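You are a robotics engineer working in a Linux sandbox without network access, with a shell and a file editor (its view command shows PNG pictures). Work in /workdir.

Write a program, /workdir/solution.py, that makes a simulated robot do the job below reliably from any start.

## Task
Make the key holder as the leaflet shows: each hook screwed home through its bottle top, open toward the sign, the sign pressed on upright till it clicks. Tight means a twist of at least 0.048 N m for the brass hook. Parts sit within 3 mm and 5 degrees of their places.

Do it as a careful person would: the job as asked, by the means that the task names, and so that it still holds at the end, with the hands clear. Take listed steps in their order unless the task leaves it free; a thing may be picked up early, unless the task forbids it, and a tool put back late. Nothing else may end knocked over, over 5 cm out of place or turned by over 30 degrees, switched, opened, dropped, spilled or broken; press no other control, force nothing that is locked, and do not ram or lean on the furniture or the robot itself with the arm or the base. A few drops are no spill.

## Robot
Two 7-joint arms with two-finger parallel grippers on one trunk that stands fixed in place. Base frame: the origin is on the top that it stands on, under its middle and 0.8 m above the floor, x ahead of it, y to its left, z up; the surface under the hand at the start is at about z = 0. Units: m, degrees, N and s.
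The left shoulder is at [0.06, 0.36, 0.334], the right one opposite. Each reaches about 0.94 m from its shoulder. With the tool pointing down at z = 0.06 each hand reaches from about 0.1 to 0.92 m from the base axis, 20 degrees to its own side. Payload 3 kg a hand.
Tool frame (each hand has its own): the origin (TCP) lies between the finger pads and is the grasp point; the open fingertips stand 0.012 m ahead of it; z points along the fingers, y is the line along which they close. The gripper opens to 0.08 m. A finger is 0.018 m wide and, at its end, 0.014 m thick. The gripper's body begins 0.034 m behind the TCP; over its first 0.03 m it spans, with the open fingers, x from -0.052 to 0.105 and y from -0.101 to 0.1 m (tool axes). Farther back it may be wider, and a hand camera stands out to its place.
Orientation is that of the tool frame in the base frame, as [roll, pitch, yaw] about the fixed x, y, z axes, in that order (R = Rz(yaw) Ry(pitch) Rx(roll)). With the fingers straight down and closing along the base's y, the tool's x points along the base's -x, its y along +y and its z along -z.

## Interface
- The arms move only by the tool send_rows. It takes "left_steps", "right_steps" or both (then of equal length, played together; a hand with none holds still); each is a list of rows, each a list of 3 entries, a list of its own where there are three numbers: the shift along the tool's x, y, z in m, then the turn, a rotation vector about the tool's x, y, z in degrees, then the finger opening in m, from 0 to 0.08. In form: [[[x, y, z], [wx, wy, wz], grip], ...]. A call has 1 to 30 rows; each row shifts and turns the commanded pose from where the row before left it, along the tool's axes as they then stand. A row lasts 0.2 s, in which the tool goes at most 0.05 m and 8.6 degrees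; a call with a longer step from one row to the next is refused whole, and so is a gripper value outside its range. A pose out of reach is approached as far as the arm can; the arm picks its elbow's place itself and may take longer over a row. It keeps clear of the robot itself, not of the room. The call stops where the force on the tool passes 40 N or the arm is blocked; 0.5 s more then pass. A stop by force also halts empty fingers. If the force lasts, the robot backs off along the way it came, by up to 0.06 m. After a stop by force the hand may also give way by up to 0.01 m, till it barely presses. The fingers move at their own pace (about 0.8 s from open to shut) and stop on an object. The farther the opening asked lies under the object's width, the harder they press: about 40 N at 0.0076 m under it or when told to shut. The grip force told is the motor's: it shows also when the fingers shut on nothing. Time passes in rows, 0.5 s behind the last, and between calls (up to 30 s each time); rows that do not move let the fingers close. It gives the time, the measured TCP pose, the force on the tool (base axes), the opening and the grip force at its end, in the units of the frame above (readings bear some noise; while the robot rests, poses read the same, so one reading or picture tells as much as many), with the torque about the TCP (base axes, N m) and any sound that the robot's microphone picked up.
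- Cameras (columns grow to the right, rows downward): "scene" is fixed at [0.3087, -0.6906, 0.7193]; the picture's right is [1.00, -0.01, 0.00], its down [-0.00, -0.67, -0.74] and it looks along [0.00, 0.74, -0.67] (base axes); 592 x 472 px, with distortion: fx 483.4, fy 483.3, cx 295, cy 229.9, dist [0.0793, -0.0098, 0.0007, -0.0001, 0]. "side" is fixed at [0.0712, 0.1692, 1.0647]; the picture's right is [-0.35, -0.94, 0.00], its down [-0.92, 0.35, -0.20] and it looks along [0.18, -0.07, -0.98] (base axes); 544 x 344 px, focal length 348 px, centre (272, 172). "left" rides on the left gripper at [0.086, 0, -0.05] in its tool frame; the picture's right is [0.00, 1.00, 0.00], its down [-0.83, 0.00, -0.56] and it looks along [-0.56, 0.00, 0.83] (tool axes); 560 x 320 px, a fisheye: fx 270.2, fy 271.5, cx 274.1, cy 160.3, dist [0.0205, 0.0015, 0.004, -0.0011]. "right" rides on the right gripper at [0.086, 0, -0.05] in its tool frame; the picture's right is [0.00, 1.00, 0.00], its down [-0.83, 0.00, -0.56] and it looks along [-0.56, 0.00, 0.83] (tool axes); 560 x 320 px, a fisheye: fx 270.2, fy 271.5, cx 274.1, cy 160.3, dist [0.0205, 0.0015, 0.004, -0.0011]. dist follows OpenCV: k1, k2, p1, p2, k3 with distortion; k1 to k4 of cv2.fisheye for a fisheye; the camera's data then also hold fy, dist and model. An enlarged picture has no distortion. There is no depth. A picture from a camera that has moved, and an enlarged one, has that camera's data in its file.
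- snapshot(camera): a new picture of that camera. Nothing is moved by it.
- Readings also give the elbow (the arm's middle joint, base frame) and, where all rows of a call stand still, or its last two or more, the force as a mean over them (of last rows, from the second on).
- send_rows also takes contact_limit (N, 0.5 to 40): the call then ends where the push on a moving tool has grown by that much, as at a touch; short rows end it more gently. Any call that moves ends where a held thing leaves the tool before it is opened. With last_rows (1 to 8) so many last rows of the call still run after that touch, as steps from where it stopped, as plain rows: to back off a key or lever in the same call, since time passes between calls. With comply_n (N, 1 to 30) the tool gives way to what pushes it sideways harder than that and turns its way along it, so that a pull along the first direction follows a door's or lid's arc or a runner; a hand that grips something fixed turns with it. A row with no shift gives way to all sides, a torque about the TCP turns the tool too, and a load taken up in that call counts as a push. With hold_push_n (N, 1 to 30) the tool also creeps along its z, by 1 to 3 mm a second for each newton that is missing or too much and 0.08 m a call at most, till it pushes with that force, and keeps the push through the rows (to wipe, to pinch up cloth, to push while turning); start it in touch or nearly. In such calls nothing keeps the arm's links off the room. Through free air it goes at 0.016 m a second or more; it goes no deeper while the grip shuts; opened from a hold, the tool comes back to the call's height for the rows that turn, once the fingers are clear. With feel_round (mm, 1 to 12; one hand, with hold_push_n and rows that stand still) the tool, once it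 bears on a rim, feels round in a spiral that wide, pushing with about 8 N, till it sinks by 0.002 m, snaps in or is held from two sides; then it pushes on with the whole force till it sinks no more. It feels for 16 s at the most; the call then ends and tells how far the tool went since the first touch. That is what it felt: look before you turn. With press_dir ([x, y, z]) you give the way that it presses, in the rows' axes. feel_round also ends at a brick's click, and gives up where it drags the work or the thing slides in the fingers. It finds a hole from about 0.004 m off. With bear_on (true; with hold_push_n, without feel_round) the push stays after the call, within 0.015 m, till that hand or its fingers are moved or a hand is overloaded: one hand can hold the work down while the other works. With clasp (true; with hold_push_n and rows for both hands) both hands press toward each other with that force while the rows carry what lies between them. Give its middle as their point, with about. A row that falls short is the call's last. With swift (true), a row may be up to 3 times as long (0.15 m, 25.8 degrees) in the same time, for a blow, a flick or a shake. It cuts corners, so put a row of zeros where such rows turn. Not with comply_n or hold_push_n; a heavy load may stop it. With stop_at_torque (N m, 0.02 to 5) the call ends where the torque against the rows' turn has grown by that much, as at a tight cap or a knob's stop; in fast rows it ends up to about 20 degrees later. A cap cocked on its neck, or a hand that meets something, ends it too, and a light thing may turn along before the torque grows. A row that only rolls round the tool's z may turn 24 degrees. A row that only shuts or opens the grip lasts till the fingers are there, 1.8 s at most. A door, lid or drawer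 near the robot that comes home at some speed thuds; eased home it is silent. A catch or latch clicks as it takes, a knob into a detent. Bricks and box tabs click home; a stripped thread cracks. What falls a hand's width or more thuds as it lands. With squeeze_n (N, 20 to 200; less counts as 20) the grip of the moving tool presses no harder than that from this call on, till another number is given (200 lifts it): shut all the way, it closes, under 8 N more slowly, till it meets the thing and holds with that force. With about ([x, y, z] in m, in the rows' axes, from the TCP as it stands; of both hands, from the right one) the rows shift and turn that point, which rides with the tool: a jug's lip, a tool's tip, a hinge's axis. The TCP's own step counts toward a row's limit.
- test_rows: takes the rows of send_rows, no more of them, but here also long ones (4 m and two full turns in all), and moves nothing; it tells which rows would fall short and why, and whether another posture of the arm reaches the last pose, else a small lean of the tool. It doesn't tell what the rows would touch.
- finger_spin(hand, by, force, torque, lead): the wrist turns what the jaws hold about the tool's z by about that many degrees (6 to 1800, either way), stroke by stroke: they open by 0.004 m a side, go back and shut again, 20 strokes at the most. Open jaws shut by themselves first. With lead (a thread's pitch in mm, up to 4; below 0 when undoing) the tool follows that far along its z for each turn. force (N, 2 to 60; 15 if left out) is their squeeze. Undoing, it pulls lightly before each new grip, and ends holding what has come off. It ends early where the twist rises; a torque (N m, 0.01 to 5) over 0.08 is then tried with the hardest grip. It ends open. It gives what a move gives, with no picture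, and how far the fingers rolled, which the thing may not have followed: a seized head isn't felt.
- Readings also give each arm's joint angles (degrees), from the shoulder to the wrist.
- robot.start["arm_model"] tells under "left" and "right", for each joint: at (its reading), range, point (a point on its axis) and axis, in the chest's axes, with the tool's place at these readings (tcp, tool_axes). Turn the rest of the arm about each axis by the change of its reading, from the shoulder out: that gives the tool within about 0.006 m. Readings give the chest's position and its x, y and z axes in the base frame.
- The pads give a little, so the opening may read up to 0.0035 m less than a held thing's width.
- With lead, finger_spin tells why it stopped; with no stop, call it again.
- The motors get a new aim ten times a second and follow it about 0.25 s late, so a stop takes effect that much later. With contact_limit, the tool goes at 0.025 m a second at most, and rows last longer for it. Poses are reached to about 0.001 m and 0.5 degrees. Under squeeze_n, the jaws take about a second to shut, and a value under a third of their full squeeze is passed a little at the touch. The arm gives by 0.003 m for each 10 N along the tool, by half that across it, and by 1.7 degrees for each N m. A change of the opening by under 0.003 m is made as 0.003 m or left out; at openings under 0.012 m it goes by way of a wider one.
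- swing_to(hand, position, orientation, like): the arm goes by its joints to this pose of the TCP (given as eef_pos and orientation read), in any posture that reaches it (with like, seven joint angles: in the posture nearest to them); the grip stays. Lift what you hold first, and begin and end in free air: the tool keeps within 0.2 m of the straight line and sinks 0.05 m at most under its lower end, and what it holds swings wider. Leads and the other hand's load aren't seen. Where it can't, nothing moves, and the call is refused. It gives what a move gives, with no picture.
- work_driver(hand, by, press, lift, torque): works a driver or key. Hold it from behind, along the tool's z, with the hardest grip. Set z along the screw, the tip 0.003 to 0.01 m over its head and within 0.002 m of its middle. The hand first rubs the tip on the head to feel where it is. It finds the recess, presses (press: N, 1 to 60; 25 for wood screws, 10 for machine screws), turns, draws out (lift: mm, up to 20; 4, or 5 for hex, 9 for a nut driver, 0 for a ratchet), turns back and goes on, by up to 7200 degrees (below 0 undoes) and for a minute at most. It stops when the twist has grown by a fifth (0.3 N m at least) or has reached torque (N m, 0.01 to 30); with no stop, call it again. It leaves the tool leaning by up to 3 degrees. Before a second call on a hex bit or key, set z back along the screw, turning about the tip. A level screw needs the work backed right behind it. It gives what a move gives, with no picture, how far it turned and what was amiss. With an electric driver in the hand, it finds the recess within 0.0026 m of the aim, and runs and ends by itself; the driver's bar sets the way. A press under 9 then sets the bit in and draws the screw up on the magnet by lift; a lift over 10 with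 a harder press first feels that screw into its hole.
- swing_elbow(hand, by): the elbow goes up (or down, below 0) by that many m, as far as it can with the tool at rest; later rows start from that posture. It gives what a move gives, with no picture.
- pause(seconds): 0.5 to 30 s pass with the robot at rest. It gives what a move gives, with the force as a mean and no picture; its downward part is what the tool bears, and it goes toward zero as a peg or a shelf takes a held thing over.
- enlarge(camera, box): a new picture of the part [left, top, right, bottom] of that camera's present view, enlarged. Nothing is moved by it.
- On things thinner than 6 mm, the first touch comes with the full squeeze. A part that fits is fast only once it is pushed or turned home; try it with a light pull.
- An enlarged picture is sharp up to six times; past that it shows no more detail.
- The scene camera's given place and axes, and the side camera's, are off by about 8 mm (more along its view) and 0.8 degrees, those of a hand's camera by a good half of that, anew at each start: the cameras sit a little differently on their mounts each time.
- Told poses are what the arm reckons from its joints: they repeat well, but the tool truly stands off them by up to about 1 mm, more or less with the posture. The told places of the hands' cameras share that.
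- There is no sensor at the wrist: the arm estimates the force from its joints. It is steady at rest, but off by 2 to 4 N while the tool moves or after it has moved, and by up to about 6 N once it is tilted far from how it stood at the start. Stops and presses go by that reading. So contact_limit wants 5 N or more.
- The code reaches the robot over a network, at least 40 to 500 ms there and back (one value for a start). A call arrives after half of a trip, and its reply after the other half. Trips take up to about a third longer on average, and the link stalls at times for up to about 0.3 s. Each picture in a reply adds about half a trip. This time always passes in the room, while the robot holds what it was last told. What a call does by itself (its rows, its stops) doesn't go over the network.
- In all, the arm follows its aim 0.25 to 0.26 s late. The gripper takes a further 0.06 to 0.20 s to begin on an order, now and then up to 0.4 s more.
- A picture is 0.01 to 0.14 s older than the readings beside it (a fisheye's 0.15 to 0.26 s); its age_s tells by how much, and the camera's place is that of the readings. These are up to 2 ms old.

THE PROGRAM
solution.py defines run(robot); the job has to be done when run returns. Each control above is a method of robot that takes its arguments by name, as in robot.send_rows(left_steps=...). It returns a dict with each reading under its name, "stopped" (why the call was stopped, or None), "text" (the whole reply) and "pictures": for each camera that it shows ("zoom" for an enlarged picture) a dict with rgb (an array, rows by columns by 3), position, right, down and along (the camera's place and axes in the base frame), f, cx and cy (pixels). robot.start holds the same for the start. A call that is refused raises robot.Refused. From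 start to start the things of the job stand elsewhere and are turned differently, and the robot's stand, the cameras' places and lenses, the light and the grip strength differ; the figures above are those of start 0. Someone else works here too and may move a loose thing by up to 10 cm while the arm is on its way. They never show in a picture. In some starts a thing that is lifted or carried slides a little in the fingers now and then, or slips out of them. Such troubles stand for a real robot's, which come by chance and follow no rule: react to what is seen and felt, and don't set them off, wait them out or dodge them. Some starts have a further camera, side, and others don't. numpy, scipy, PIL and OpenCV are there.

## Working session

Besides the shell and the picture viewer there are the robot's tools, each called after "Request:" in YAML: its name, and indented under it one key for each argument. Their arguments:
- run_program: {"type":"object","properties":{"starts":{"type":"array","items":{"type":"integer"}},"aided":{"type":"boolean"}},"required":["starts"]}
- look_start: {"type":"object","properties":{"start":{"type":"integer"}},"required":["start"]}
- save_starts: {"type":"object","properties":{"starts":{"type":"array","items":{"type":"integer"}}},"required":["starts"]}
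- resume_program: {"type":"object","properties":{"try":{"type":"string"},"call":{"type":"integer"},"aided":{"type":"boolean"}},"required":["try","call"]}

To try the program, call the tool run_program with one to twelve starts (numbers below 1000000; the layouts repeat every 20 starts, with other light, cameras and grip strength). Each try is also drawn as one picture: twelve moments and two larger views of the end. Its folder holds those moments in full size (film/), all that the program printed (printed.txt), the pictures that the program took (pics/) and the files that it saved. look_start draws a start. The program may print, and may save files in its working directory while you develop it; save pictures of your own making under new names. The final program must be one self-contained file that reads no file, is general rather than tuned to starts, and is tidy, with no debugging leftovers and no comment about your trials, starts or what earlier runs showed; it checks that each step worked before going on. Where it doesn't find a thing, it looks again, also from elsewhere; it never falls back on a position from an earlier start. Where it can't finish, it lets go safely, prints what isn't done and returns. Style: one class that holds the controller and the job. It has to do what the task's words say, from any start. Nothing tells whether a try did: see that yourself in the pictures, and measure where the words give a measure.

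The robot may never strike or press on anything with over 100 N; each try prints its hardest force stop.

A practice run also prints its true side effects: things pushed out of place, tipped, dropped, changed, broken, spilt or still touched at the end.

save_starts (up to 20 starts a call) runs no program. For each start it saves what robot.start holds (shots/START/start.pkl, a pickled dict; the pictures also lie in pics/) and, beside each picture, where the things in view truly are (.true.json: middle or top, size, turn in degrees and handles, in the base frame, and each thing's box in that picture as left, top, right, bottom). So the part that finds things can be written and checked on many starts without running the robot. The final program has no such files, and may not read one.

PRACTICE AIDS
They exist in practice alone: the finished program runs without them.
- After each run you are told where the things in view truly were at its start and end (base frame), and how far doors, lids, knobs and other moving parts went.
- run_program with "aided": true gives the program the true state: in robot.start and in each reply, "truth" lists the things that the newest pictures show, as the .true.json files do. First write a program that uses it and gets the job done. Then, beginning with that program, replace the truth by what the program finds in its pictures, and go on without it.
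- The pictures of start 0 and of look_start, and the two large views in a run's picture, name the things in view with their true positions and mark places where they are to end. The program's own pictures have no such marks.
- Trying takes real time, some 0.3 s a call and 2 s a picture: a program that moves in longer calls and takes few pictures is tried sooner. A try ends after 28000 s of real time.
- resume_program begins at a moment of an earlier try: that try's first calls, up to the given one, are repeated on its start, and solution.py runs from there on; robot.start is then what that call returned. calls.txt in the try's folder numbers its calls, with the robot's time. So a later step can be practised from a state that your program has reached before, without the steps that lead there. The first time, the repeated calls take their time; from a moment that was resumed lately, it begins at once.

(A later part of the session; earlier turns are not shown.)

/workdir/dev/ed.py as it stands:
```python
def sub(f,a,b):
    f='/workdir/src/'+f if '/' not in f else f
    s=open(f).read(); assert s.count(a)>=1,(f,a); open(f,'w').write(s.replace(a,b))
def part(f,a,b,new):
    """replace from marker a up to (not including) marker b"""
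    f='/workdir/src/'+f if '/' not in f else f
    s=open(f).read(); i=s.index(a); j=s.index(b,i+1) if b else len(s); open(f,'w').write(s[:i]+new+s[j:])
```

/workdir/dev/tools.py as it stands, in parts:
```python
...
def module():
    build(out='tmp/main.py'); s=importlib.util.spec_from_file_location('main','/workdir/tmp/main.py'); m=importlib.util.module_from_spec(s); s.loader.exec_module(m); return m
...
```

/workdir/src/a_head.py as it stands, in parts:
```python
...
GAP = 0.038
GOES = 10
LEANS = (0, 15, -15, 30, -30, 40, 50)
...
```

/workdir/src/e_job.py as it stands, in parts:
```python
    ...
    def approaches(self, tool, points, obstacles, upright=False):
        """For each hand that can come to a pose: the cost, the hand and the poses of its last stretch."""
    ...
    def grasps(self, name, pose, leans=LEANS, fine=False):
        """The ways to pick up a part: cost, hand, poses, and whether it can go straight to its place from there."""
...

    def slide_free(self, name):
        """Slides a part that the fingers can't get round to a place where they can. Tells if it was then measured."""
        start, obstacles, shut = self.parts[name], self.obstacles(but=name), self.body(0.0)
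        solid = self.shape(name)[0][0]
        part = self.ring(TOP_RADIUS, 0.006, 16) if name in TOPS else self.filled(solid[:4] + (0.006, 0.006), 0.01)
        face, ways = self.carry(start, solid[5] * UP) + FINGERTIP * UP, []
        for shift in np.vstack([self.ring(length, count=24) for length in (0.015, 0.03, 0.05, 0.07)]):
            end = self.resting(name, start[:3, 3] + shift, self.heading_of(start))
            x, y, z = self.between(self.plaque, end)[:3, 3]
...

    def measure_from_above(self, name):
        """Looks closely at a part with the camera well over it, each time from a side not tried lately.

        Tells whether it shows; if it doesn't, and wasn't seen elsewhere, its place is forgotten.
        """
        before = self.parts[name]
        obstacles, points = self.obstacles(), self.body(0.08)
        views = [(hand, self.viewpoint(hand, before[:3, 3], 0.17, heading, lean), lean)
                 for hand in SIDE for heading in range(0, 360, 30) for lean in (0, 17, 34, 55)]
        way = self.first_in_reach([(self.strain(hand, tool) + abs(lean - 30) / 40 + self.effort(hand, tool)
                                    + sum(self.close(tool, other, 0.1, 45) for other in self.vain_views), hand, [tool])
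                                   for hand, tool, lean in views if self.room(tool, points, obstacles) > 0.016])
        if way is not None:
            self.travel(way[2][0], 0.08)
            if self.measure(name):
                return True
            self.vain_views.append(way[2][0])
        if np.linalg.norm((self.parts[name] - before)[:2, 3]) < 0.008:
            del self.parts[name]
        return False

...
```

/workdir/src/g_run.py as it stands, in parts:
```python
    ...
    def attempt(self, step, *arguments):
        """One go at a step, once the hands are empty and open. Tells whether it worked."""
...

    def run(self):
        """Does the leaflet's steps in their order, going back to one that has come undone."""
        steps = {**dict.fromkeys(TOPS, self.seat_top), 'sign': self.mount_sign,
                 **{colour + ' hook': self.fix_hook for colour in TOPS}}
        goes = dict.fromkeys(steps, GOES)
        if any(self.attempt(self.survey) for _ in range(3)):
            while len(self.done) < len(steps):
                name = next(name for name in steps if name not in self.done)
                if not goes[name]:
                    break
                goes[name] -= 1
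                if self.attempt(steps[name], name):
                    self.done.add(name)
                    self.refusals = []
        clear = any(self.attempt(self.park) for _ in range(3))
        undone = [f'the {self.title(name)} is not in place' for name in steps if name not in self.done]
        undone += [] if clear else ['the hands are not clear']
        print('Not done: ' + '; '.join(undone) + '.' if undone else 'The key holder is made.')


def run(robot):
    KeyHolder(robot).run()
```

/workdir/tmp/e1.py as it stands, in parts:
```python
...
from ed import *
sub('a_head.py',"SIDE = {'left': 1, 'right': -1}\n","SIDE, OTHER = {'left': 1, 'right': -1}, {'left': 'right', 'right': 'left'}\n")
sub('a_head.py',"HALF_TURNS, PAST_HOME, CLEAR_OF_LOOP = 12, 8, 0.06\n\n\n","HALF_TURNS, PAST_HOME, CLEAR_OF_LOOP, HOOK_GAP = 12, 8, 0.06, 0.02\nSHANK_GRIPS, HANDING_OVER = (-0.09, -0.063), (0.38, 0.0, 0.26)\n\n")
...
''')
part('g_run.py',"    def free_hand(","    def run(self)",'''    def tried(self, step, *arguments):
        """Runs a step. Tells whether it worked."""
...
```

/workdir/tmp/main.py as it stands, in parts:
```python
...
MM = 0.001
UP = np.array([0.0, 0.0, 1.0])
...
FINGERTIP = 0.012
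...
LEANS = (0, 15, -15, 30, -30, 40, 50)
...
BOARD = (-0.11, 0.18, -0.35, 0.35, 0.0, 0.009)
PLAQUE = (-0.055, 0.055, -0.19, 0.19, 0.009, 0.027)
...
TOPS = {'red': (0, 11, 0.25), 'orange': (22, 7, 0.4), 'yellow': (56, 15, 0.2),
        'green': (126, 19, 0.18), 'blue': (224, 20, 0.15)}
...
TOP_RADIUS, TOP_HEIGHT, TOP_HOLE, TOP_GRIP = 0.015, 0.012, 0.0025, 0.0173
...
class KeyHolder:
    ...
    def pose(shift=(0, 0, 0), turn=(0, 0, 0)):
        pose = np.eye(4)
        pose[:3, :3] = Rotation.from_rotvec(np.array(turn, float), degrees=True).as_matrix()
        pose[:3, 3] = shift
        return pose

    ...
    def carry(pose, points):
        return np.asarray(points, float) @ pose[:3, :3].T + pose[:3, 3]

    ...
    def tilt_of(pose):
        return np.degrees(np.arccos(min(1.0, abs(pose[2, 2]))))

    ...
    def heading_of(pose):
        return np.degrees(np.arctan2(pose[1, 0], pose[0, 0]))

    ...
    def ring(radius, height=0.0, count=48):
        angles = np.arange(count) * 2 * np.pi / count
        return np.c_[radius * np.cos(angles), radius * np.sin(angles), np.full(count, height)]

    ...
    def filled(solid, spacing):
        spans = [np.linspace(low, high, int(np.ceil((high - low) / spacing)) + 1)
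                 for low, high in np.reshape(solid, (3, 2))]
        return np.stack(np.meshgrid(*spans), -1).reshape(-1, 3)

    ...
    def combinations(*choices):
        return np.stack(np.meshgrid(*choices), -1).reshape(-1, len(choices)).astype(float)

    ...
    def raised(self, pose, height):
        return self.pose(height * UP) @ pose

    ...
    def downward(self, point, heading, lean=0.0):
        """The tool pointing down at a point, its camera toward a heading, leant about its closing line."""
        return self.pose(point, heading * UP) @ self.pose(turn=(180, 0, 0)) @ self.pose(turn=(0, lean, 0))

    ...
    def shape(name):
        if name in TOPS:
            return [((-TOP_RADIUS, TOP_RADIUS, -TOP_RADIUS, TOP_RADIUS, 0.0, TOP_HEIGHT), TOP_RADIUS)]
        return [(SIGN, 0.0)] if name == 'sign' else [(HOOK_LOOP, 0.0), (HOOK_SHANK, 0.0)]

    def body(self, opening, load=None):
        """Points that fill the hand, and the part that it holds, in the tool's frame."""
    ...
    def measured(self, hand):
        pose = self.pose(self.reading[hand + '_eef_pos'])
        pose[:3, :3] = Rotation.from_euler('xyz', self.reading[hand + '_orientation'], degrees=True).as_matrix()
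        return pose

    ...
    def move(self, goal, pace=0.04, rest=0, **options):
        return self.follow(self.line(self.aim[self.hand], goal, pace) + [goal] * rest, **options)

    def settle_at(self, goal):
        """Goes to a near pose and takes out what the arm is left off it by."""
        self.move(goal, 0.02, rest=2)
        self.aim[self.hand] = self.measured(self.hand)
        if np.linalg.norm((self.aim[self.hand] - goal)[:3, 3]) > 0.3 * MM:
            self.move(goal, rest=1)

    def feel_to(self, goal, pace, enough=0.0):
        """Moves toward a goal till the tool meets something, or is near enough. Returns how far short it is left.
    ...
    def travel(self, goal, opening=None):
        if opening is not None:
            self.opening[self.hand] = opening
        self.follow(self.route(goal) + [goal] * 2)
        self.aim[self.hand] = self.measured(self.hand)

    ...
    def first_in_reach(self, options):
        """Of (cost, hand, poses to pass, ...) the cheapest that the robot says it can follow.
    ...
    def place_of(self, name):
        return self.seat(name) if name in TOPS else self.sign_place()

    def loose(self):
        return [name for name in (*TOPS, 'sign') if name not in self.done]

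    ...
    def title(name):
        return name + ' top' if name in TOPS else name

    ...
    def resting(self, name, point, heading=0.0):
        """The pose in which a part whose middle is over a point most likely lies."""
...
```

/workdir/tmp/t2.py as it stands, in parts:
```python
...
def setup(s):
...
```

View /workdir/tmp/a.png

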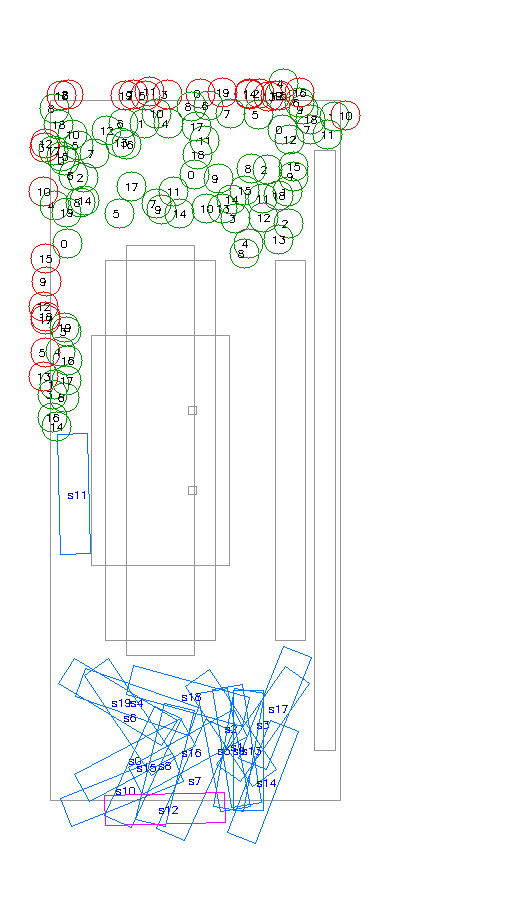

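```bash
cd /workdir; cp -r src tmp/src_bak_1900; cat dev/ed.py; python3 - <<'E'
import re
f='src/e_job.py'; t=open(f).read()
a=t.index('    def slide_free(self, name):'); b=t.index('    def measure_from_above(self, name):')
new='''    def slides(self, name, start, obstacles):
        """The cost and the shift of each slide that takes a part, lying flat, to where it can be picked up."""
        solid, ways = np.array(self.shape(name)[0][0][:4]), []
        core = (self.ring(TOP_RADIUS - 0.003, 0.006, 16) if name in TOPS
                else self.filled((*(solid - 0.003 * np.sign(solid)), 0.006, 0.006), 0.01))
        for shift in np.vstack([self.ring(length, count=24) for length in (0.015, 0.03, 0.05, 0.07, 0.1)]):
            end = self.pose(shift) @ start
            if any(abs(self.resting(name, point)[2, 3] - start[2, 3]) > MM
                   for point in end[:3, 3] + self.ring(0.012, count=4)):
                continue
            room = min(self.room(self.pose(shift * share) @ start, core, obstacles) for share in np.linspace(0.2, 1, 5))
            if room > MM:
                onward = min([way[0] for way in self.grasps(name, end, (0,))] + [np.inf])
                ways.append((onward + 20 * np.linalg.norm(shift) + max(0.0, 2 - room / 0.002), shift))
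        return sorted([way for way in ways if way[0] < np.inf], key=lambda way: way[0])

    def presses(self, point, shut, obstacles):
        """The best ways to set the lowest edge of the shut fingers down at or near a point: cost, hand and poses."""
        ways = []
        for aside in np.vstack([np.zeros(3), self.ring(0.005, count=4)]):
            for lean, heading in self.combinations(LEANS, range(0, 360, 15)):
                tool = self.downward(point + aside, heading, lean) @ self.pose((0.009 * np.sign(lean), 0, -FINGERTIP))
                ways += [(cost + 60 * np.linalg.norm(aside), hand, poses)
                         for cost, hand, poses in self.approaches(tool, shut, obstacles, True)]
        return sorted(ways, key=lambda way: way[0])[:150]

    def slide_free(self, name):
        """Slides a part that the fingers can't get round to a place where they can. Tells if it was then measured.

        A part that hangs over an edge is first tipped flat by its high side.
        """
        lying, obstacles, shut = self.parts[name], self.obstacles(but=name), self.body(0.0)
        floor = min((0.0, BOARD[5], PLAQUE[5]), key=lambda height: abs(height - lying[2, 3]))
        flat, uphill = self.pose((*lying[:2, 3], floor), self.heading_of(lying) * UP), lying[:3, 2] * (-1, -1, 0)
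        face = self.carry(flat, self.shape(name)[0][0][5] * UP) + 0.02 * uphill
        slides, ways = self.slides(name, flat, obstacles), []
        for cost, hand, (above, _, touch) in self.presses(face, shut, obstacles):
            hover = self.pose(0.012 * UP - 0.025 * uphill) @ touch
            for onward, shift in slides:
                poses = [hover, touch, self.pose(shift / 2) @ touch, self.pose(shift) @ touch]
                strain = max(self.strain(hand, pose) for pose in poses)
                if strain < np.inf and all(self.room(pose, shut, obstacles) > 0.002 for pose in poses[::-1]):
                    ways.append((cost + onward + strain, hand, [above] + poses, shift))
                    break
        way = self.first_in_reach(ways)
        if way is None:
            raise RuntimeError(f'no hand can get at the {self.title(name)}')
        _, _, (above, hover, touch, _, slid), shift = way
        self.travel(above, 0.0)
        self.settle_at(hover)
        self.feel_to(touch + (touch - hover) / 4, 0.0015, enough=0.004)
        self.move(self.pose(shift) @ self.aim[self.hand], 0.004, hold_push_n=6)
        self.aim[self.hand] = self.measured(self.hand)
        self.move(self.raised(slid, 0.055), 0.02)
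        self.parts[name] = self.pose(shift) @ flat
        return self.measure_from_above(name)

'''
open(f,'w').write(t[:a]+new+t[b:])
E
python3 -c "
import sys; sys.path.insert(0,'dev')
import tools; tools.module()"
cat > tmp/t5.py <<'E'
import sys; sys.path.insert(0,'/workdir/tmp'); sys.path.insert(0,'/workdir/dev')
from t2 import *
class Stop(Exception): pass
def plan(k,n):
    def fir(ways):
        k.W=sorted(ways,key=lambda w:w[0]); raise Stop
    k.first_in_reach=fir; k.hand='right'; t=time.time()
    try: k.slide_free(n)
    except Stop: pass
    return '%d '%len(k.W)+' '.join('[%.1f %s h%d t%d %s]'%(w[0],w[1][0],k.heading_of(w[2][-1]),k.tilt_of(w[2][-1]),np.round(w[3][:2]*1e3)) for w in k.W[:3])+' %.0fs'%(time.time()-t)
if __name__=='__main__':
  s,n=int(sys.argv[1]),sys.argv[2]
  k=setup(s)
  for o in k.loose():
    if o==n: break
    k.parts[o]=k.place_of(o)
  p0=k.parts[n].copy()
  for d in [(0,0,0),(1.5,0,0),(-1.5,0,0),(0,1.5,0),(0,-1.5,0),(2,-2,-1)]:
    k.parts[n]=k.pose(np.array(d)*1e-3)@p0
    print(s,n,d,plan(k,n),flush=True)
E
(python3 tmp/t5.py 91 green; python3 tmp/t5.py 91 sign) > tmp/o1.txt 2>&1 & python3 tmp/t5.py 76 green; wait; cat tmp/o1.txt; grep -A4 "slide free sign" runs/024_start51/log.txt | cut -c1-150;  grep -B3 "slide free sign" runs/024_start51/log.txt | grep '#'
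```

```text
def sub(f,a,b):
    f='/workdir/src/'+f if '/' not in f else f
    s=open(f).read(); assert s.count(a)>=1,(f,a); open(f,'w').write(s.replace(a,b))
def part(f,a,b,new):
    """replace from marker a up to (not including) marker b"""
    f='/workdir/src/'+f if '/' not in f else f
    s=open(f).read(); i=s.index(a); j=s.index(b,i+1) if b else len(s); open(f,'w').write(s[:i]+new+s[j:])
76 green (0, 0, 0) 89 [2.3 r h-15 t29 [ 35. -35.]] [2.5 r h-30 t29 [ 35. -35.]] [2.5 r h-15 t29 [ 35. -35.]] 6s
76 green (1.5, 0, 0) 101 [2.2 r h-15 t29 [ 26. -15.]] [2.4 r h-30 t29 [ 26. -15.]] [2.5 r h-30 t29 [ 26. -15.]] 8s
76 green (-1.5, 0, 0) 86 [2.5 r h-15 t29 [ 35. -35.]] [2.5 r h-15 t29 [ 35. -35.]] [2.5 r h-30 t29 [ 35. -35.]] 6s
76 green (0, 1.5, 0) 89 [2.4 r h-15 t29 [ 35. -35.]] [2.5 r h-30 t29 [ 35. -35.]] [2.5 r h-15 t29 [ 35. -35.]] 7s
76 green (0, -1.5, 0) 90 [2.3 r h-15 t29 [ 35. -35.]] [2.5 r h0 t29 [ 35. -35.]] [2.5 r h-30 t29 [ 35. -35.]] 7s
76 green (2, -2, -1) 111 [2.2 r h-15 t29 [ 26. -15.]] [2.3 r h-30 t29 [ 26. -15.]] [2.5 r h-30 t29 [ 26. -15.]] 5s
91 green (0, 0, 0) 96 [1.2 l h180 t0 [-15.   0.]] [1.3 l h165 t0 [-15.   0.]] [1.3 l h-165 t0 [-15.   0.]] 23s
91 green (1.5, 0, 0) 94 [1.2 l h180 t0 [-15.   0.]] [1.3 l h165 t0 [-15.   0.]] [1.3 l h-165 t0 [-15.   0.]] 20s
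91 green (-1.5, 0, 0) 102 [1.2 l h180 t0 [-15.   0.]] [1.3 l h165 t0 [-15.   0.]] [1.3 l h-165 t0 [-15.   0.]] 18s
91 green (0, 1.5, 0) 146 [1.2 l h150 t0 [-15.   0.]] [1.2 l h165 t0 [-15.   0.]] [1.2 l h180 t0 [-15.   0.]] 13s
91 green (0, -1.5, 0) 76 [1.3 l h180 t0 [-13.   7.]] [1.5 r h180 t0 [-13.   7.]] [1.6 l h-149 t14 [-13.   7.]] 14s
91 green (2, -2, -1) 65 [1.7 l h180 t0 [-21.  21.]] [1.7 l h-149 t14 [-21.  21.]] [1.7 r h-149 t14 [-21.  21.]] 13s
91 sign (0, 0, 0) 147 [1.8 l h0 t0 [-13. -48.]] [1.8 l h15 t0 [-13. -48.]] [1.8 l h29 t0 [-13. -48.]] 12s
91 sign (1.5, 0, 0) 143 [1.8 l h0 t0 [-13. -48.]] [1.8 l h15 t0 [-13. -48.]] [1.8 l h29 t0 [-13. -48.]] 9s
91 sign (-1.5, 0, 0) 147 [1.8 l h0 t0 [-13. -48.]] [1.8 l h15 t0 [-13. -48.]] [1.8 l h29 t0 [-13. -48.]] 10s
91 sign (0, 1.5, 0) 147 [2.2 l h0 t0 [-13. -48.]] [2.2 l h15 t0 [-13. -48.]] [2.2 l h29 t0 [-13. -48.]] 9s
91 sign (0, -1.5, 0) 147 [1.8 l h0 t0 [-13. -48.]] [1.8 l h15 t0 [-13. -48.]] [1.8 l h29 t0 [-13. -48.]] 8s
91 sign (2, -2, -1) 145 [1.8 l h0 t0 [-13. -48.]] [1.8 l h15 t0 [-13. -48.]] [1.8 l h29 t0 [-13. -48.]] 9s
[278]  slide free sign
[298]     l 9 C at [208.9 -84.7  35.7] off [-0.3  0.4  4.1] F [0.4, -0.2, 2.1] w 0.0 Tz 0.07 hd 0.0 STOP 9 (left
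[299]     l 3 C at [209.1 -84.7  35.5] off [-0.1  0.4  3.9] F [1.0, -0.2, 1.8] w 0.0 Tz 0.06 hd 0.0 STOP 3 (left
[308]  #45 sign  [ 198.7 -123.9   15.8] tilt 0.3 yaw -89.0 share 0.97
[312]  #47 sign  [ 198.8 -124.1   15.9] tilt 0.7 yaw -89.1 share 0.96
--
[324]  slide free sign
[342]     l 8 C at [ 199.3 -123.9   35.5] off [0.3 0.1 3.4] F [0.3, -0.9, 1.7] w 0.0 Tz 0.24 hd 0.1 STOP 8 (left
[350]  #51 sign  [ 189.9 -135.9   15.8] tilt 1.3 yaw -89.2 share 0.96
[353]  #53 sign  [ 190.2 -136.1   15.6] tilt 0.9 yaw -89.2 share 0.95
[360]     l 7 C at [ 191.3 -173.4   26.4] off [ 0.4  0.2 -0. ] F [0.3, -1.2, 1.6] w 0.0376 Tz 0.02 hd 90.6 
[278]  #43 sign  [209.2 -85.   15.6] tilt 0.5 yaw -89.0 share 0.97
[324]  #49 sign  [ 198.9 -123.9   16.1] tilt 0.5 yaw -89.0 share 0.96
```

```bash
cd /workdir; cat src/f_hook.py
```

```text
    # ---- The hooks ----

    def rack_place(self, colour):
        """The frame of a hook in the rack: at the top of its loop, with x the way that it is open."""
        return self.plaque @ self.pose((RACK_X, (2 - list(TOPS).index(colour)) * SEAT_PITCH, HOOK_RACKED))

    def hook_place(self, colour):
        """The frame of a hook that stands in its pilot hole, not yet turned."""
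        return self.raised(self.seat(colour), HOOK_SET - SEAT_FLOOR)

    def hook_grip(self, hook, turn):
        """The tool's pose with the fingers either side of the top of a hook's loop."""
        return hook @ self.downward((0, 0, -0.002), turn)

    def turning_hands(self, colour):
        """For each hand that can turn a hook in a top: the cost, the hand and the turn at which its strokes begin."""
        place = self.hook_place(colour)
        ways = []
        for hand in SIDE:
            for turn in (0, 180):
                stroke = [self.hook_grip(place, turn - angle) for angle in range(-PAST_HOME, 200, 23)]
                ways.append((max(self.strain(hand, tool) for tool in stroke), hand, turn))
        return ways

    def measure_hook(self, name, grip):
        """Looks at an upright hook from over a grip, turned aside so that its opening shows. Tells if it is there."""
        guess, fine, coarse = self.parts[name], np.arange(-4.8, 4.9, 0.8), np.arange(-3, 3.1)
        as_guessed = self.combinations(fine, fine, 0, 0, 0, np.add.outer((0, 180), range(-9, 10, 3)).ravel())
        any_way = self.combinations(coarse, coarse, (-2, 0, 2), 0, 0, range(0, 360, 4))
        for aside, moves in ((40, as_guessed), (65, any_way), (20, any_way)):
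            self.travel(self.raised(grip, 0.035) @ self.pose(turn=aside * UP), 0.04)
            picture = self.photo(self.carry(guess, self.filled((-0.03, 0.03, -0.02, 0.02, -0.085, 0.005), 1)))
            pose = self.fit_hook(picture, guess, moves, (3, 3, 0.7, 1, 1, 180), sunk=True)
            if pose is not None:
                self.parts[name] = self.pose(pose[:3, 3], self.heading_of(pose) * UP)
                return True
        return False

    def come_to_hook(self, name, started):
        """Brings a hand that can turn it over a standing hook. Returns its grip's turn; None if no hook shows."""
        colour = name.split()[0]
        place, on = (self.hook_place(colour), 100) if started else (self.parts[name], 0)
        grips = [(cost, hand, self.hook_grip(place, turn - on), turn)
                 for cost, hand, turn in self.turning_hands(colour)]
        way = self.first_in_reach([(cost + self.strain(hand, grip), hand, [self.raised(grip, 0.035), grip], turn)
                                   for cost, hand, grip, turn in grips])
        if way is None:
            raise RuntimeError(f'no hand can get at the {name}')
        return way[3] if self.measure_hook(name, way[2][1]) else None

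    def take_hook(self, name, grip):
        """Goes from just before a grip on a hook into it and shuts the fingers."""
        self.opening[self.hand] = HOOK_GAP
        self.settle_at(self.backed(grip, 0.018))
        if self.feel_to(grip, 0.004, enough=0.0015) > 0.003:
            self.move(self.backed(grip, 0.035), 0.02)
            raise RuntimeError(f'the fingers met something at the {name}')
        self.grip_hook(name, 40)
        self.held = (name, self.between(self.measured(self.hand), self.parts[name]), self.width())

    def grip_hook(self, name, squeeze):
        self.set_opening(0.0, squeeze_n=squeeze)
        if not 0.0012 < self.width() < 0.006:
            self.set_opening(0.04)
            self.move(self.backed(self.aim[self.hand], 0.035), 0.02)
            raise RuntimeError(f'the fingers missed the {name}')

    def measure_held_hook(self, also):
        """Finds how the hook lies in the fingers, in a picture that also shows some other points. Returns that."""
        name, in_hand, width = self.held
        guess = self.aim[self.hand] @ in_hand
        around = self.filled((-0.03, 0.03, -0.01, 0.01, -0.105, 0.0), 1)
        picture = self.photo(np.vstack([self.carry(guess, around), also]))
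        moves = self.combinations(0, 0, range(-9, 4, 3), np.arange(-5, 5.1, 0.5), np.arange(-18, 18.1, 0.6), 0)
        hook = self.fit_hook(picture, picture['tool'] @ in_hand, moves, (2, 0.7, 2, 2, 6, 1.5))
        if hook is None:
            raise RuntimeError(f"the {name} doesn't show in the fingers")
        in_hand = self.between(picture['tool'], hook)
        flat = self.pose(turn=np.degrees(np.arctan(in_hand[1, 0] / in_hand[0, 0])) * UP)
        self.held = (name, in_hand @ flat, width)
        return picture

    def top_hole(self, picture, colour):
        top = self.fit_top(picture, colour, self.seat(colour), 0.007, 0, (3, 3, 0.3, 1, 1, 0.01), sunk=True)
        if top is None:
            self.done.discard(colour)
            raise RuntimeError(f"the {colour} top doesn't show in its seat")
        return self.carry(top, TOP_HEIGHT * UP)

    def rack_hole(self, picture, colour):
        mouth = self.carry(self.rack_place(colour), (RACK[5] - HOOK_RACKED) * UP)
        hole = self.find_hole(picture, mouth, PILOT_RADIUS, 0.005, WOOD)
        if hole is None:
            raise RuntimeError("the rack's hole doesn't show")
        return self.at_height(picture, hole, mouth[2])

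    def stand_hook(self, place, find_mouth):
        """Looks at the held hook beside the hole under a place, and lowers it in upright. Returns where it stands."""
        name, place = self.held[0], place.copy()
        aside = self.plaque @ (0, -0.033 * np.sign(self.between(self.plaque, place)[1, 3] or 1), 0.032, 0)
        for nudge in NUDGES:
            self.travel(self.pose(aside[:3]) @ place @ np.linalg.inv(self.held[1]))
            picture = self.measure_held_hook(self.carry(place, self.ring(0.022, -0.078, 8)))
            place[:2, 3] = find_mouth(picture, name.split()[0])[:2]
            goal = place @ self.pose(nudge) @ np.linalg.inv(self.held[1])
            self.parts[name] = place
            self.move(self.raised(goal, 0.032), 0.02)
            self.settle_at(self.raised(goal, 0.024))
            if 0 < self.feel_to(self.raised(goal, -0.005), 0.002, enough=0.007) < 0.008:
                return place
            self.move(self.raised(goal, 0.032), 0.005, rest=1)
        raise RuntimeError(f"the {name} doesn't go into its hole")

    def rack_hook(self):
        """Stands the held hook in the rack again, open either way."""
        name, in_hand, _ = self.held
        places = [self.rack_place(name.split()[0]) @ self.pose(turn=turn * UP) for turn in (0, 180)]
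        tools = [self.raised(place, 0.032) @ np.linalg.inv(in_hand) for place in places]
        way = self.first_in_reach([(self.strain(self.hand, tool), self.hand, [tool], place)
                                   for tool, place in zip(tools, places)])
        if way is None:
            raise RuntimeError(f"the hand can't bring the {name} to the rack")
        self.let_go(self.stand_hook(way[3], self.rack_hole))

    def start_hook(self, colour):
        """Sets the held hook through its top into the pilot hole, open toward the sign, and starts its thread."""
        name, place = self.held[0], self.stand_hook(self.hook_place(colour), self.top_hole)
        tool = self.aim[self.hand]
        self.follow([place @ self.pose(turn=-angle * UP) @ self.between(place, tool)
                     for angle in np.linspace(0, 180 + PAST_HOME, 24)[1:]])
        self.held = None
        self.parts[name] = place @ self.pose(turn=-(180 + PAST_HOME) * UP)

    def roll(self, angle):
        """Rows that roll the tool about its own axis."""
        count = int(abs(angle) // 23) + 1
        return [[[0, 0, 0], [0, 0, angle / count], self.opening[self.hand]]] * count

    def twist(self, angle):
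        """Turns the gripped hook on by an angle. Tells whether it came to its stop, which forces the fingers apart.

        The torque that the arm reckons can mimic that stop, so a few degrees more are tried after each.
        """
        loose, end = self.width(), self.heading_of(self.aim[self.hand]) - angle

        def left():
            return self.wrapped(self.heading_of(self.aim[self.hand]) - end, 90)

        while left() > 1:
            if self.send(self.roll(left()), stop_at_torque=0.3):
                self.send(self.roll(min(left(), 5)))
            if self.width() > loose + 0.7 * MM:
                return True
        return False

    def screw_home(self, name, turn):
        """Turns a started hook by half turns till it stops. Tells whether it stopped."""
        home = self.pose(self.parts[name][:3, 3], self.heading_of(self.plaque) * UP)
        end = self.hook_grip(self.raised(home, -MM), turn - 180 - PAST_HOME)
        angle = (self.heading_of(self.between(home, self.parts[name])) + PAST_HOME - 2) % 180 + 2
        self.set_opening(CLEAR_OF_LOOP)
        self.settle_at(end)
        for _ in range(HALF_TURNS + 2):
            self.opening[self.hand] = CLEAR_OF_LOOP
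            still = [[0, 0, 0], [0, 0, 0]]
            self.send([still + [CLEAR_OF_LOOP]] + self.rows([end]) + self.roll(-angle) + [still + [0.016]] * 2)
            self.grip_hook(name, 20)
            if self.twist(angle):
                self.parts[name] = self.raised(home, HOOK_HOME - home[2, 3] + self.plaque[2, 3])
                return True
            angle = 180
        return False

    def fix_hook(self, name):
        """One go at screwing a hook home through its top. Tells whether it is tight and seen to face the sign."""
        colour = name.split()[0]
        started = self.near_seat(colour, self.parts[name])
        turn = self.come_to_hook(name, started) if self.tilt_of(self.parts[name]) < 1 else None
        if turn is None:
            self.retrieve_hook(name)
            return False
        if not started:
            grip = self.hook_grip(self.parts[name], turn)
            self.take_hook(name, grip)
            self.move(self.raised(grip, 0.04), 0.005)
            self.start_hook(colour)
        tight = self.screw_home(name, turn)
        self.set_opening(0.04)
        self.move(self.raised(self.aim[self.hand], 0.035), 0.02)
        seen = self.measure_hook(name, self.hook_grip(self.hook_place(colour), turn - 100))
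        return seen and tight and abs(self.heading_of(self.between(self.plaque, self.parts[name]))) < 4

    # ---- A hook that has fallen ----

    def trace_closely(self, name, guess, hands, enough):
        """Looks from two sides at a hook that may lie in any pose near a guess. Tells whether enough of it shows."""
        middle, views, pictures = self.carry(guess, HOOK_TIP / 2), [], []
        obstacles, others, points = self.obstacles(), self.obstacles(but=name), self.body(0.08)
        for hand in hands:
            for distance, heading, lean in self.combinations((0.22, 0.28), range(0, 360, 30), range(-25, 56, 16)):
                tool = self.viewpoint(hand, middle, distance, heading, lean)
                eye = tool @ self.mount[hand]
                if self.room(tool, points, obstacles) > 0.016:
                    hidden = self.room(eye, np.outer(np.arange(0, distance - 0.03, 0.01), UP), others) < 0.01
                    cost = self.strain(hand, tool) + hidden + 4 * distance - abs(eye[:3, 2] @ guess[:3, 1])
                    views.append((cost, hand, tool, eye[:3, 2]))
        for _ in range(2):
            earlier = pictures[0]['eye'][:3, 2] if pictures else np.zeros(3)
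            way = self.first_in_reach([(cost + self.effort(hand, tool) + 12 * max(0.0, along @ earlier - 0.72), hand,
                                        [tool]) for cost, hand, tool, along in views])
            if way is None:
                return False
            self.travel(way[2][0], 0.08)
            pictures.append(self.photo(self.carry(guess, self.filled((-0.04, 0.04, -0.02, 0.02, -0.11, 0.02), 1))))
        pose, score = self.trace_hook(name, pictures, guess[None], 10)
        if score > enough:
            self.parts[name] = pose
        return score > enough

    def loop_grasps(self, name):
        obstacles, points = self.obstacles(but=name), self.body(HOOK_GAP)
        return [way for turn in (0, 180)
                for way in self.approaches(self.hook_grip(self.parts[name], turn), points, obstacles)]

    @staticmethod
    def loop_stands_out(in_hand):
        """Whether the other hand can get at the top of the loop of a hook that is held so."""
        return abs(in_hand[0, 3]) > 0.052 and -0.015 < in_hand[2, 3] < 0.055

    def pinches(self, name):
        """The ways to pinch a lying hook from above, best by its thread, each with the pose that this turns it to."""
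        hook, ways = self.parts[name], []
        obstacles, points = self.obstacles(but=name), self.body(HOOK_GAP)
        stretches = [(HOOK_TIP, HOOK_TIP + 0.014 * UP, 0), (WIRE[-1], WIRE[-2], 1)]
        for first, last, bother in stretches + [(first, last, 2) for first, last in zip(WIRE[:9], WIRE[1:])]:
            along, askew = hook[:3, :3] @ (first - last), (0, -20, 20) if bother < 2 else (0,)
            heading = np.degrees(np.arctan2(along[1], along[0]))
            for end, skew, lean, roll in self.combinations((0, 180), askew, LEANS, askew):
                pinch = self.downward(self.carry(hook, (first + last) / 2), heading + end + skew, lean)
                pinch = pinch @ self.pose(turn=(roll, 0, 0))
                lying, wire = self.between(pinch, hook), along @ pinch[:3, :3] / np.linalg.norm(along)
                if self.carry(lying, WIRE)[:, 2].min() < -0.045:
                    continue
                square = pinch @ self.pose(turn=self.swing(wire * (1, 0, 1), wire)) @ lying
                awkward = bother + abs(lean) / 45 + (abs(skew) + abs(roll)) / 20 + end / 120
                for depth in (8, 6, 4.5, 3, 1.5, 0.3, -1):
                    tool = self.backed(pinch, FINGERTIP + 0.009 * abs(wire[2] / wire[0]) - depth * MM)
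                    doubt = 2 * max(0.0, 4.5 - depth) + 4 * (not self.loop_stands_out(self.between(tool, square)))
                    found = [(cost + awkward + doubt, hand, [poses[0], self.backed(tool, -2 * MM)], square)
                             for cost, hand, poses in self.approaches(tool, points, obstacles)]
                    if found:
                        ways += found
                        break
        return ways

    def retrieve_hook(self, name):
        """Finds a hook that isn't where it stood and picks it up, by the top of its loop if that stands up."""
        for picture in self.overviews():
            guess, score = self.trace_hook(name, [picture], self.lying_hooks(name, picture), 5)
            if score > 0.55 and self.trace_closely(name, guess, SIDE, 0.68):
                break
        else:
            raise RuntimeError(f'the {name} is nowhere in sight')
        hook = self.parts[name]
        if self.tilt_of(hook) < 5:
            self.parts[name] = self.pose(hook[:3, 3], self.heading_of(hook) * UP)
            return
        way = self.first_in_reach([(*way, hook) for way in self.loop_grasps(name)] + self.pinches(name))
        if way is None:
            raise RuntimeError(f'no hand can get at the {name}')
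        _, _, (above, *_, grip), self.parts[name] = way
        self.travel(above, HOOK_GAP)
        self.take_hook(name, grip)
        self.move(above, 0.008)

    def hand_over(self):
        """Holds out a hook by its shank, has the other hand take it by the loop, and lets go."""
        name, in_hand, _ = self.held
        giver, taker, ways = self.hand, OTHER[self.hand], []
        obstacles, points = self.obstacles(), self.body(HOOK_GAP)
        for aside, tilt, roll in self.combinations(range(-40, 41, 20), (30, 45, 60), range(0, 360, 15)):
            hook = (self.pose(HANDING_OVER, (90 * SIDE[taker] + aside) * UP) @ self.pose(turn=(0, tilt, 0))
                    @ self.pose(turn=roll * UP))
            tool = hook @ np.linalg.inv(in_hand)
            if tool[2, 2] < -0.3 and tool[1, 2] * SIDE[taker] > 0.2 and self.room(tool, points, obstacles) > 0.016:
                taking = min(self.strain(taker, self.hook_grip(hook, turn)) for turn in (0, 180))
                cost = self.strain(giver, tool) + taking + (abs(aside) + abs(tilt - 45) + self.tilt_of(tool) / 2) / 60
                ways.append((cost, giver, [tool]))
        way = self.first_in_reach(ways)
        if way is None:
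            raise RuntimeError(f"the hand can't hold out the {name}")
        self.travel(way[2][0])
        self.parts[name] = self.aim[giver] @ in_hand
        self.switch_to(taker)
        if not self.trace_closely(name, self.parts[name], [taker], 0.5):
            raise RuntimeError(f"the {name} doesn't show in the other hand")
        way = self.first_in_reach([way for way in self.loop_grasps(name) if way[1] == taker])
        if way is None:
            raise RuntimeError(f"the other hand can't take the {name}")
        self.travel(way[2][0], HOOK_GAP)
        self.take_hook(name, way[2][2])
        self.switch_to(giver)
        self.let_go(self.parts[name])
```

```bash
cd /workdir; python3 - <<'E'
import sys; sys.path.insert(0,'dev')
from ed import *
part('g_run.py','    def run(self):','        clear = any(','''    def run(self):
        """Does the leaflet's steps in their order, going back to one that has come undone.

        A part that has had several goes in vain waits till the others of its step have had theirs.
        """
        steps = [(self.seat_top, list(TOPS)), (self.mount_sign, ['sign']),
                 (self.fix_hook, [colour + ' hook' for colour in TOPS])]
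        goes = {name: 0 for _, names in steps for name in names}
        if any(self.attempt(self.survey) for _ in range(3)):
            while len(self.done) < len(goes):
                step, names = next((step, names) for step, names in steps if not self.done.issuperset(names))
                name = min((name for name in names if name not in self.done), key=lambda name: goes[name] // IN_A_ROW)
                if goes[name] == GOES:
                    break
                goes[name] += 1
                if self.attempt(step, name):
                    self.done.add(name)
                    self.refusals = []
''')
sub('g_run.py',"for name in steps if name not in self.done]","for name in goes if name not in self.done]")
sub('a_head.py','GOES = 10','GOES, IN_A_ROW = 12, 4')
E
python3 dev/tools.py "VERBOSE=0; HOOKS=[]"
```

```text
(no output)
```

Request:
run_program:
  starts: [76,91,68,72]
  aided: true

```text
start 76: the program ran to its end; ended at 411 s after 211 calls; force stops 0; side effects: none; picture: runs/035_start76/film.png
truly, at the start (base frame, m): drilled red top middle [0.434, 0.368, 0.012], turned -177.0 degrees; drilled orange top middle [0.187, 0.043, 0.015], turned 81.0 degrees; drilled yellow top middle [0.202, 0.1, 0.015], turned 160.0 degrees; drilled green top middle [0.196, 0.365, 0.013], turned -147.0 degrees; drilled blue top middle [0.261, 0.316, 0.015], turned 46.0 degrees; brass hook middle [0.425, 0.16, 0.061], turned -90.0 degrees; brass hook middle [0.425, 0.085, 0.061], turned -90.0 degrees; brass hook middle [0.425, 0.01, 0.061], turned -90.0 degrees; brass hook middle [0.425, -0.065, 0.061], turned -90.0 degrees; brass hook middle [0.425, -0.14, 0.061], turned -90.0 degrees; white sign middle [0.323, -0.292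, 0.016], turned -151.0 degrees; key holder leaflet middle [0.688, 0.096, 0.133], turned -75.0 degrees; wooden hanger middle [0.668, 0.649, 0.006], turned -88.0 degrees; key holder board middle [0.33, 0.01, 0.017], turned -90.0 degrees; silver top board middle [0.36, 0.645, 0.024], turned -89.0 degrees; orange spray button middle [0.77, -0.47, 0.19], slid to -0.0 (shut 0.0, open 0.003)
truly, at the end (base frame, m): drilled red top middle [0.272, 0.16, 0.029], turned -102.0 degrees; drilled orange top middle [0.273, 0.085, 0.029], turned 65.0 degrees; drilled yellow top middle [0.273, 0.011, 0.029], turned 146.0 degrees; drilled green top middle [0.273, -0.065, 0.029], turned -148.0 degrees; drilled blue top middle [0.274, -0.14, 0.029], turned 15.0 degrees; brass hook middle [0.425, 0.16, 0.061], turned -90.0 degrees; brass hook middle [0.425, 0.085, 0.061], turned -90.0 degrees; brass hook middle [0.425, 0.01, 0.061], turned -90.0 degrees; brass hook middle [0.425, -0.065, 0.061], turned -90.0 degrees; brass hook middle [0.425, -0.14, 0.061], turned -90.0 degrees; white sign middle [0.327, 0.01, 0.034], turned -90.0 degrees; bit holder middle [0.57, -0.551, 0.189], turned to 0.0 degrees (shut 0.0, open 360.0); direction switch middle [0.483, -0.509, 0.16], slid to 0.0 (shut 0.0, open 0.008); cordless screwdriver middle [0.488, -0.507, 0.13], turned -28.0 degrees; silver top board middle [0.36, 0.645, 0.024], turned -89.0 degrees; battery pack middle [0.487, -0.507, 0.03], turned -28.0 degrees
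truly, parts that move: orange spray button slides from 0 (shut) to 3 (open) mm: -0 at the start, -0 to -0 on the way, -0 at the end; bit holder turns from 0 (shut) to 360 (open) degrees: 0 at the start, 0 to 0 on the way, 0 at the end; direction switch slides from 0 (shut) to 8 (open) mm: 0 at the start, 0 to 0 on the way, 0 at the end; screwdriver trigger slides from 0 (shut) to 8 (open) mm: -0 at the start, -0 to -0 on the way, -0 at the end
[246] TROUBLE RuntimeError('a pose was out of reach')
The key holder is made.

start 91: the program ran to its end; ended at 453 s after 223 calls; force stops 0; side effects: none; picture: runs/035_start91/film.png
truly, at the start (base frame, m): drilled red top middle [0.308, 0.219, 0.015], turned -88.0 degrees; drilled orange top middle [0.397, 0.212, 0.015], turned -74.0 degrees; drilled yellow top middle [0.284, 0.319, 0.011], turned -94.0 degrees; drilled green top middle [0.462, 0.276, 0.015], turned -148.0 degrees; drilled blue top middle [0.339, 0.27, 0.015], turned -134.0 degrees; brass hook middle [0.425, 0.11, 0.061], turned -90.0 degrees; brass hook middle [0.425, 0.035, 0.061], turned -90.0 degrees; brass hook middle [0.425, -0.04, 0.061], turned -90.0 degrees; brass hook middle [0.425, -0.115, 0.061], turned -90.0 degrees; brass hook middle [0.425, -0.19, 0.061], turned -90.0 degrees; white sign middle [0.209, -0.084, 0.016], turned -89.0 degrees; key holder leaflet middle [0.651, 0.139, 0.133], turned -98.0 degrees; silver top board middle [0.36, 0.595, 0.024], turned -88.0 degrees; key holder board middle [0.33, -0.04, 0.017], turned -90.0 degrees; wooden hanger middle [0.668, 0.599, 0.006], turned -88.0 degrees; teal plaque middle [0.295, -0.04, 0.022], turned -90.0 degrees
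truly, at the end (base frame, m): drilled red top middle [0.274, 0.109, 0.029], turned -88.0 degrees; drilled orange top middle [0.274, 0.034, 0.029], turned -74.0 degrees; drilled yellow top middle [0.273, -0.041, 0.029], turned 144.0 degrees; drilled green top middle [0.273, -0.116, 0.029], turned 153.0 degrees; drilled blue top middle [0.273, -0.191, 0.029], turned -179.0 degrees; brass hook middle [0.425, 0.11, 0.061], turned -90.0 degrees; brass hook middle [0.425, 0.035, 0.061], turned -90.0 degrees; brass hook middle [0.425, -0.04, 0.061], turned -90.0 degrees; brass hook middle [0.425, -0.115, 0.061], turned -90.0 degrees; brass hook middle [0.425, -0.19, 0.061], turned -90.0 degrees; white sign middle [0.328, -0.041, 0.034], turned -90.0 degrees; direction switch middle [0.483, -0.559, 0.16], slid to 0.0 (shut 0.0, open 0.008); bit holder middle [0.57, -0.601, 0.189], turned to 0.0 degrees (shut 0.0, open 360.0); cordless screwdriver middle [0.488, -0.557, 0.13], turned -28.0 degrees; battery pack middle [0.487, -0.557, 0.03], turned -28.0 degrees; silver top board middle [0.36, 0.595, 0.024], turned -88.0 degrees
truly, parts that move: orange spray button slides from 0 (shut) to 3 (open) mm: -0 at the start, -0 to -0 on the way, -0 at the end; bit holder turns from 0 (shut) to 360 (open) degrees: 0 at the start, 0 to 0 on the way, 0 at the end; screwdriver trigger slides from 0 (shut) to 8 (open) mm: -0 at the start, -0 to -0 on the way, -0 at the end; direction switch slides from 0 (shut) to 8 (open) mm: 0 at the start, 0 to 0 on the way, 0 at the end
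[259]   MOVED green [0.462 0.277 0.015] [0.45  0.281 0.015] 0
[384]   MOVED sign [ 0.209 -0.084  0.016] [ 0.196 -0.131  0.016] 0
The key holder is made.

start 68: the program ran to its end; ended at 367 s after 232 calls; force stops 0; side effects: none; picture: runs/035_start68/film.png
truly, at the start (base frame, m): drilled red top middle [0.386, 0.192, 0.015], turned 47.0 degrees; drilled orange top middle [0.379, 0.107, 0.015], turned -7.0 degrees; drilled yellow top middle [0.189, 0.252, 0.015], turned 41.0 degrees; drilled green top middle [0.215, 0.158, 0.015], turned 168.0 degrees; drilled blue top middle [0.326, 0.254, 0.015], turned -11.0 degrees; brass hook middle [0.425, 0.06, 0.061], turned -90.0 degrees; brass hook middle [0.425, -0.015, 0.061], turned -90.0 degrees; brass hook middle [0.425, -0.09, 0.061], turned -90.0 degrees; brass hook middle [0.425, -0.165, 0.061], turned -90.0 degrees; brass hook middle [0.425, -0.24, 0.061], turned -90.0 degrees; white sign middle [0.3, -0.405, 0.016], turned 76.0 degrees; key holder leaflet middle [0.688, 0.014, 0.133], turned -98.0 degrees; key holder board middle [0.33, -0.09, 0.017], turned -90.0 degrees; teal plaque middle [0.295, -0.09, 0.022], turned -90.0 degrees; cordless screwdriver middle [0.488, -0.607, 0.13], turned -28.0 degrees; direction switch middle [0.483, -0.609, 0.16], slid to 0.0 (shut 0.0, open 0.008)
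truly, at the end (base frame, m): drilled red top middle [0.273, 0.059, 0.029], turned 48.0 degrees; drilled orange top middle [0.273, -0.015, 0.029], turned 8.0 degrees; drilled yellow top middle [0.274, -0.09, 0.029], turned -104.0 degrees; drilled green top middle [0.273, -0.165, 0.029], turned 123.0 degrees; drilled blue top middle [0.272, -0.24, 0.029], turned -56.0 degrees; brass hook middle [0.425, 0.06, 0.061], turned -90.0 degrees; brass hook middle [0.425, -0.015, 0.061], turned -90.0 degrees; brass hook middle [0.425, -0.09, 0.061], turned -90.0 degrees; brass hook middle [0.425, -0.165, 0.061], turned -90.0 degrees; brass hook middle [0.425, -0.24, 0.061], turned -90.0 degrees; white sign middle [0.327, -0.091, 0.034], turned -90.0 degrees; cordless screwdriver middle [0.488, -0.607, 0.13], turned -28.0 degrees; bit holder middle [0.57, -0.651, 0.189], turned to 0.0 degrees (shut 0.0, open 360.0); battery pack middle [0.487, -0.607, 0.03], turned -28.0 degrees; silver top board middle [0.36, 0.545, 0.024], turned -88.0 degrees; orange spray button middle [0.77, -0.57, 0.19], slid to -0.0 (shut 0.0, open 0.003)
truly, parts that move: direction switch slides from 0 (shut) to 8 (open) mm: 0 at the start, 0 to 0 on the way, 0 at the end; bit holder turns from 0 (shut) to 360 (open) degrees: 0 at the start, 0 to 0 on the way, 0 at the end; screwdriver trigger slides from 0 (shut) to 8 (open) mm: -0 at the start, -0 to -0 on the way, -0 at the end; orange spray button slides from 0 (shut) to 3 (open) mm: -0 at the start, -0 to -0 on the way, -0 at the end
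[205] TROUBLE RuntimeError('a pose was out of reach')
The key holder is made.

start 72: the program ran to its end; ended at 390 s after 255 calls; force stops 0; side effects: none; picture: runs/035_start72/film.png
truly, at the start (base frame, m): drilled red top middle [0.178, 0.154, 0.012], turned 173.0 degrees; drilled orange top middle [0.18, 0.317, 0.013], turned 6.0 degrees; drilled yellow top middle [0.424, 0.321, 0.015], turned 55.0 degrees; drilled green top middle [0.398, 0.243, 0.015], turned 60.0 degrees; drilled blue top middle [0.241, 0.33, 0.015], turned 132.0 degrees; brass hook middle [0.425, 0.16, 0.061], turned -90.0 degrees; brass hook middle [0.425, 0.085, 0.061], turned -90.0 degrees; brass hook middle [0.425, 0.01, 0.061], turned -90.0 degrees; brass hook middle [0.425, -0.065, 0.061], turned -90.0 degrees; brass hook middle [0.425, -0.14, 0.061], turned -90.0 degrees; white sign middle [0.3, -0.349, 0.013], turned -179.0 degrees; key holder leaflet middle [0.614, 0.116, 0.133], turned -90.0 degrees; key holder board middle [0.33, 0.01, 0.017], turned -90.0 degrees; teal plaque middle [0.295, 0.01, 0.022], turned -90.0 degrees
truly, at the end (base frame, m): drilled red top middle [0.273, 0.16, 0.029], turned 142.0 degrees; drilled orange top middle [0.272, 0.086, 0.029], turned -10.0 degrees; drilled yellow top middle [0.274, 0.01, 0.029], turned 11.0 degrees; drilled green top middle [0.273, -0.064, 0.029], turned 14.0 degrees; drilled blue top middle [0.273, -0.14, 0.029], turned -3.0 degrees; brass hook middle [0.425, 0.16, 0.061], turned -90.0 degrees; brass hook middle [0.425, 0.085, 0.061], turned -90.0 degrees; brass hook middle [0.425, 0.01, 0.061], turned -90.0 degrees; brass hook middle [0.425, -0.065, 0.061], turned -90.0 degrees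; brass hook middle [0.425, -0.14, 0.061], turned -90.0 degrees; white sign middle [0.327, 0.011, 0.034], turned -90.0 degrees; bit holder middle [0.57, -0.551, 0.189], turned to 0.0 degrees (shut 0.0, open 360.0); direction switch middle [0.483, -0.509, 0.16], slid to 0.0 (shut 0.0, open 0.008); cordless screwdriver middle [0.488, -0.507, 0.13], turned -28.0 degrees; silver top board middle [0.36, 0.645, 0.024], turned -89.0 degrees; battery pack middle [0.487, -0.507, 0.03], turned -28.0 degrees
truly, parts that move: bit holder turns from 0 (shut) to 360 (open) degrees: 0 at the start, 0 to 0 on the way, 0 at the end; direction switch slides from 0 (shut) to 8 (open) mm: 0 at the start, 0 to 0 on the way, 0 at the end; screwdriver trigger slides from 0 (shut) to 8 (open) mm: -0 at the start, -0 to -0 on the way, -0 at the end
[226] TROUBLE RuntimeError("STOP 1 (right hand): the arm was blocked (arm near the robot's body); the commanded pose is now the measured one")
The key holder is made.
```

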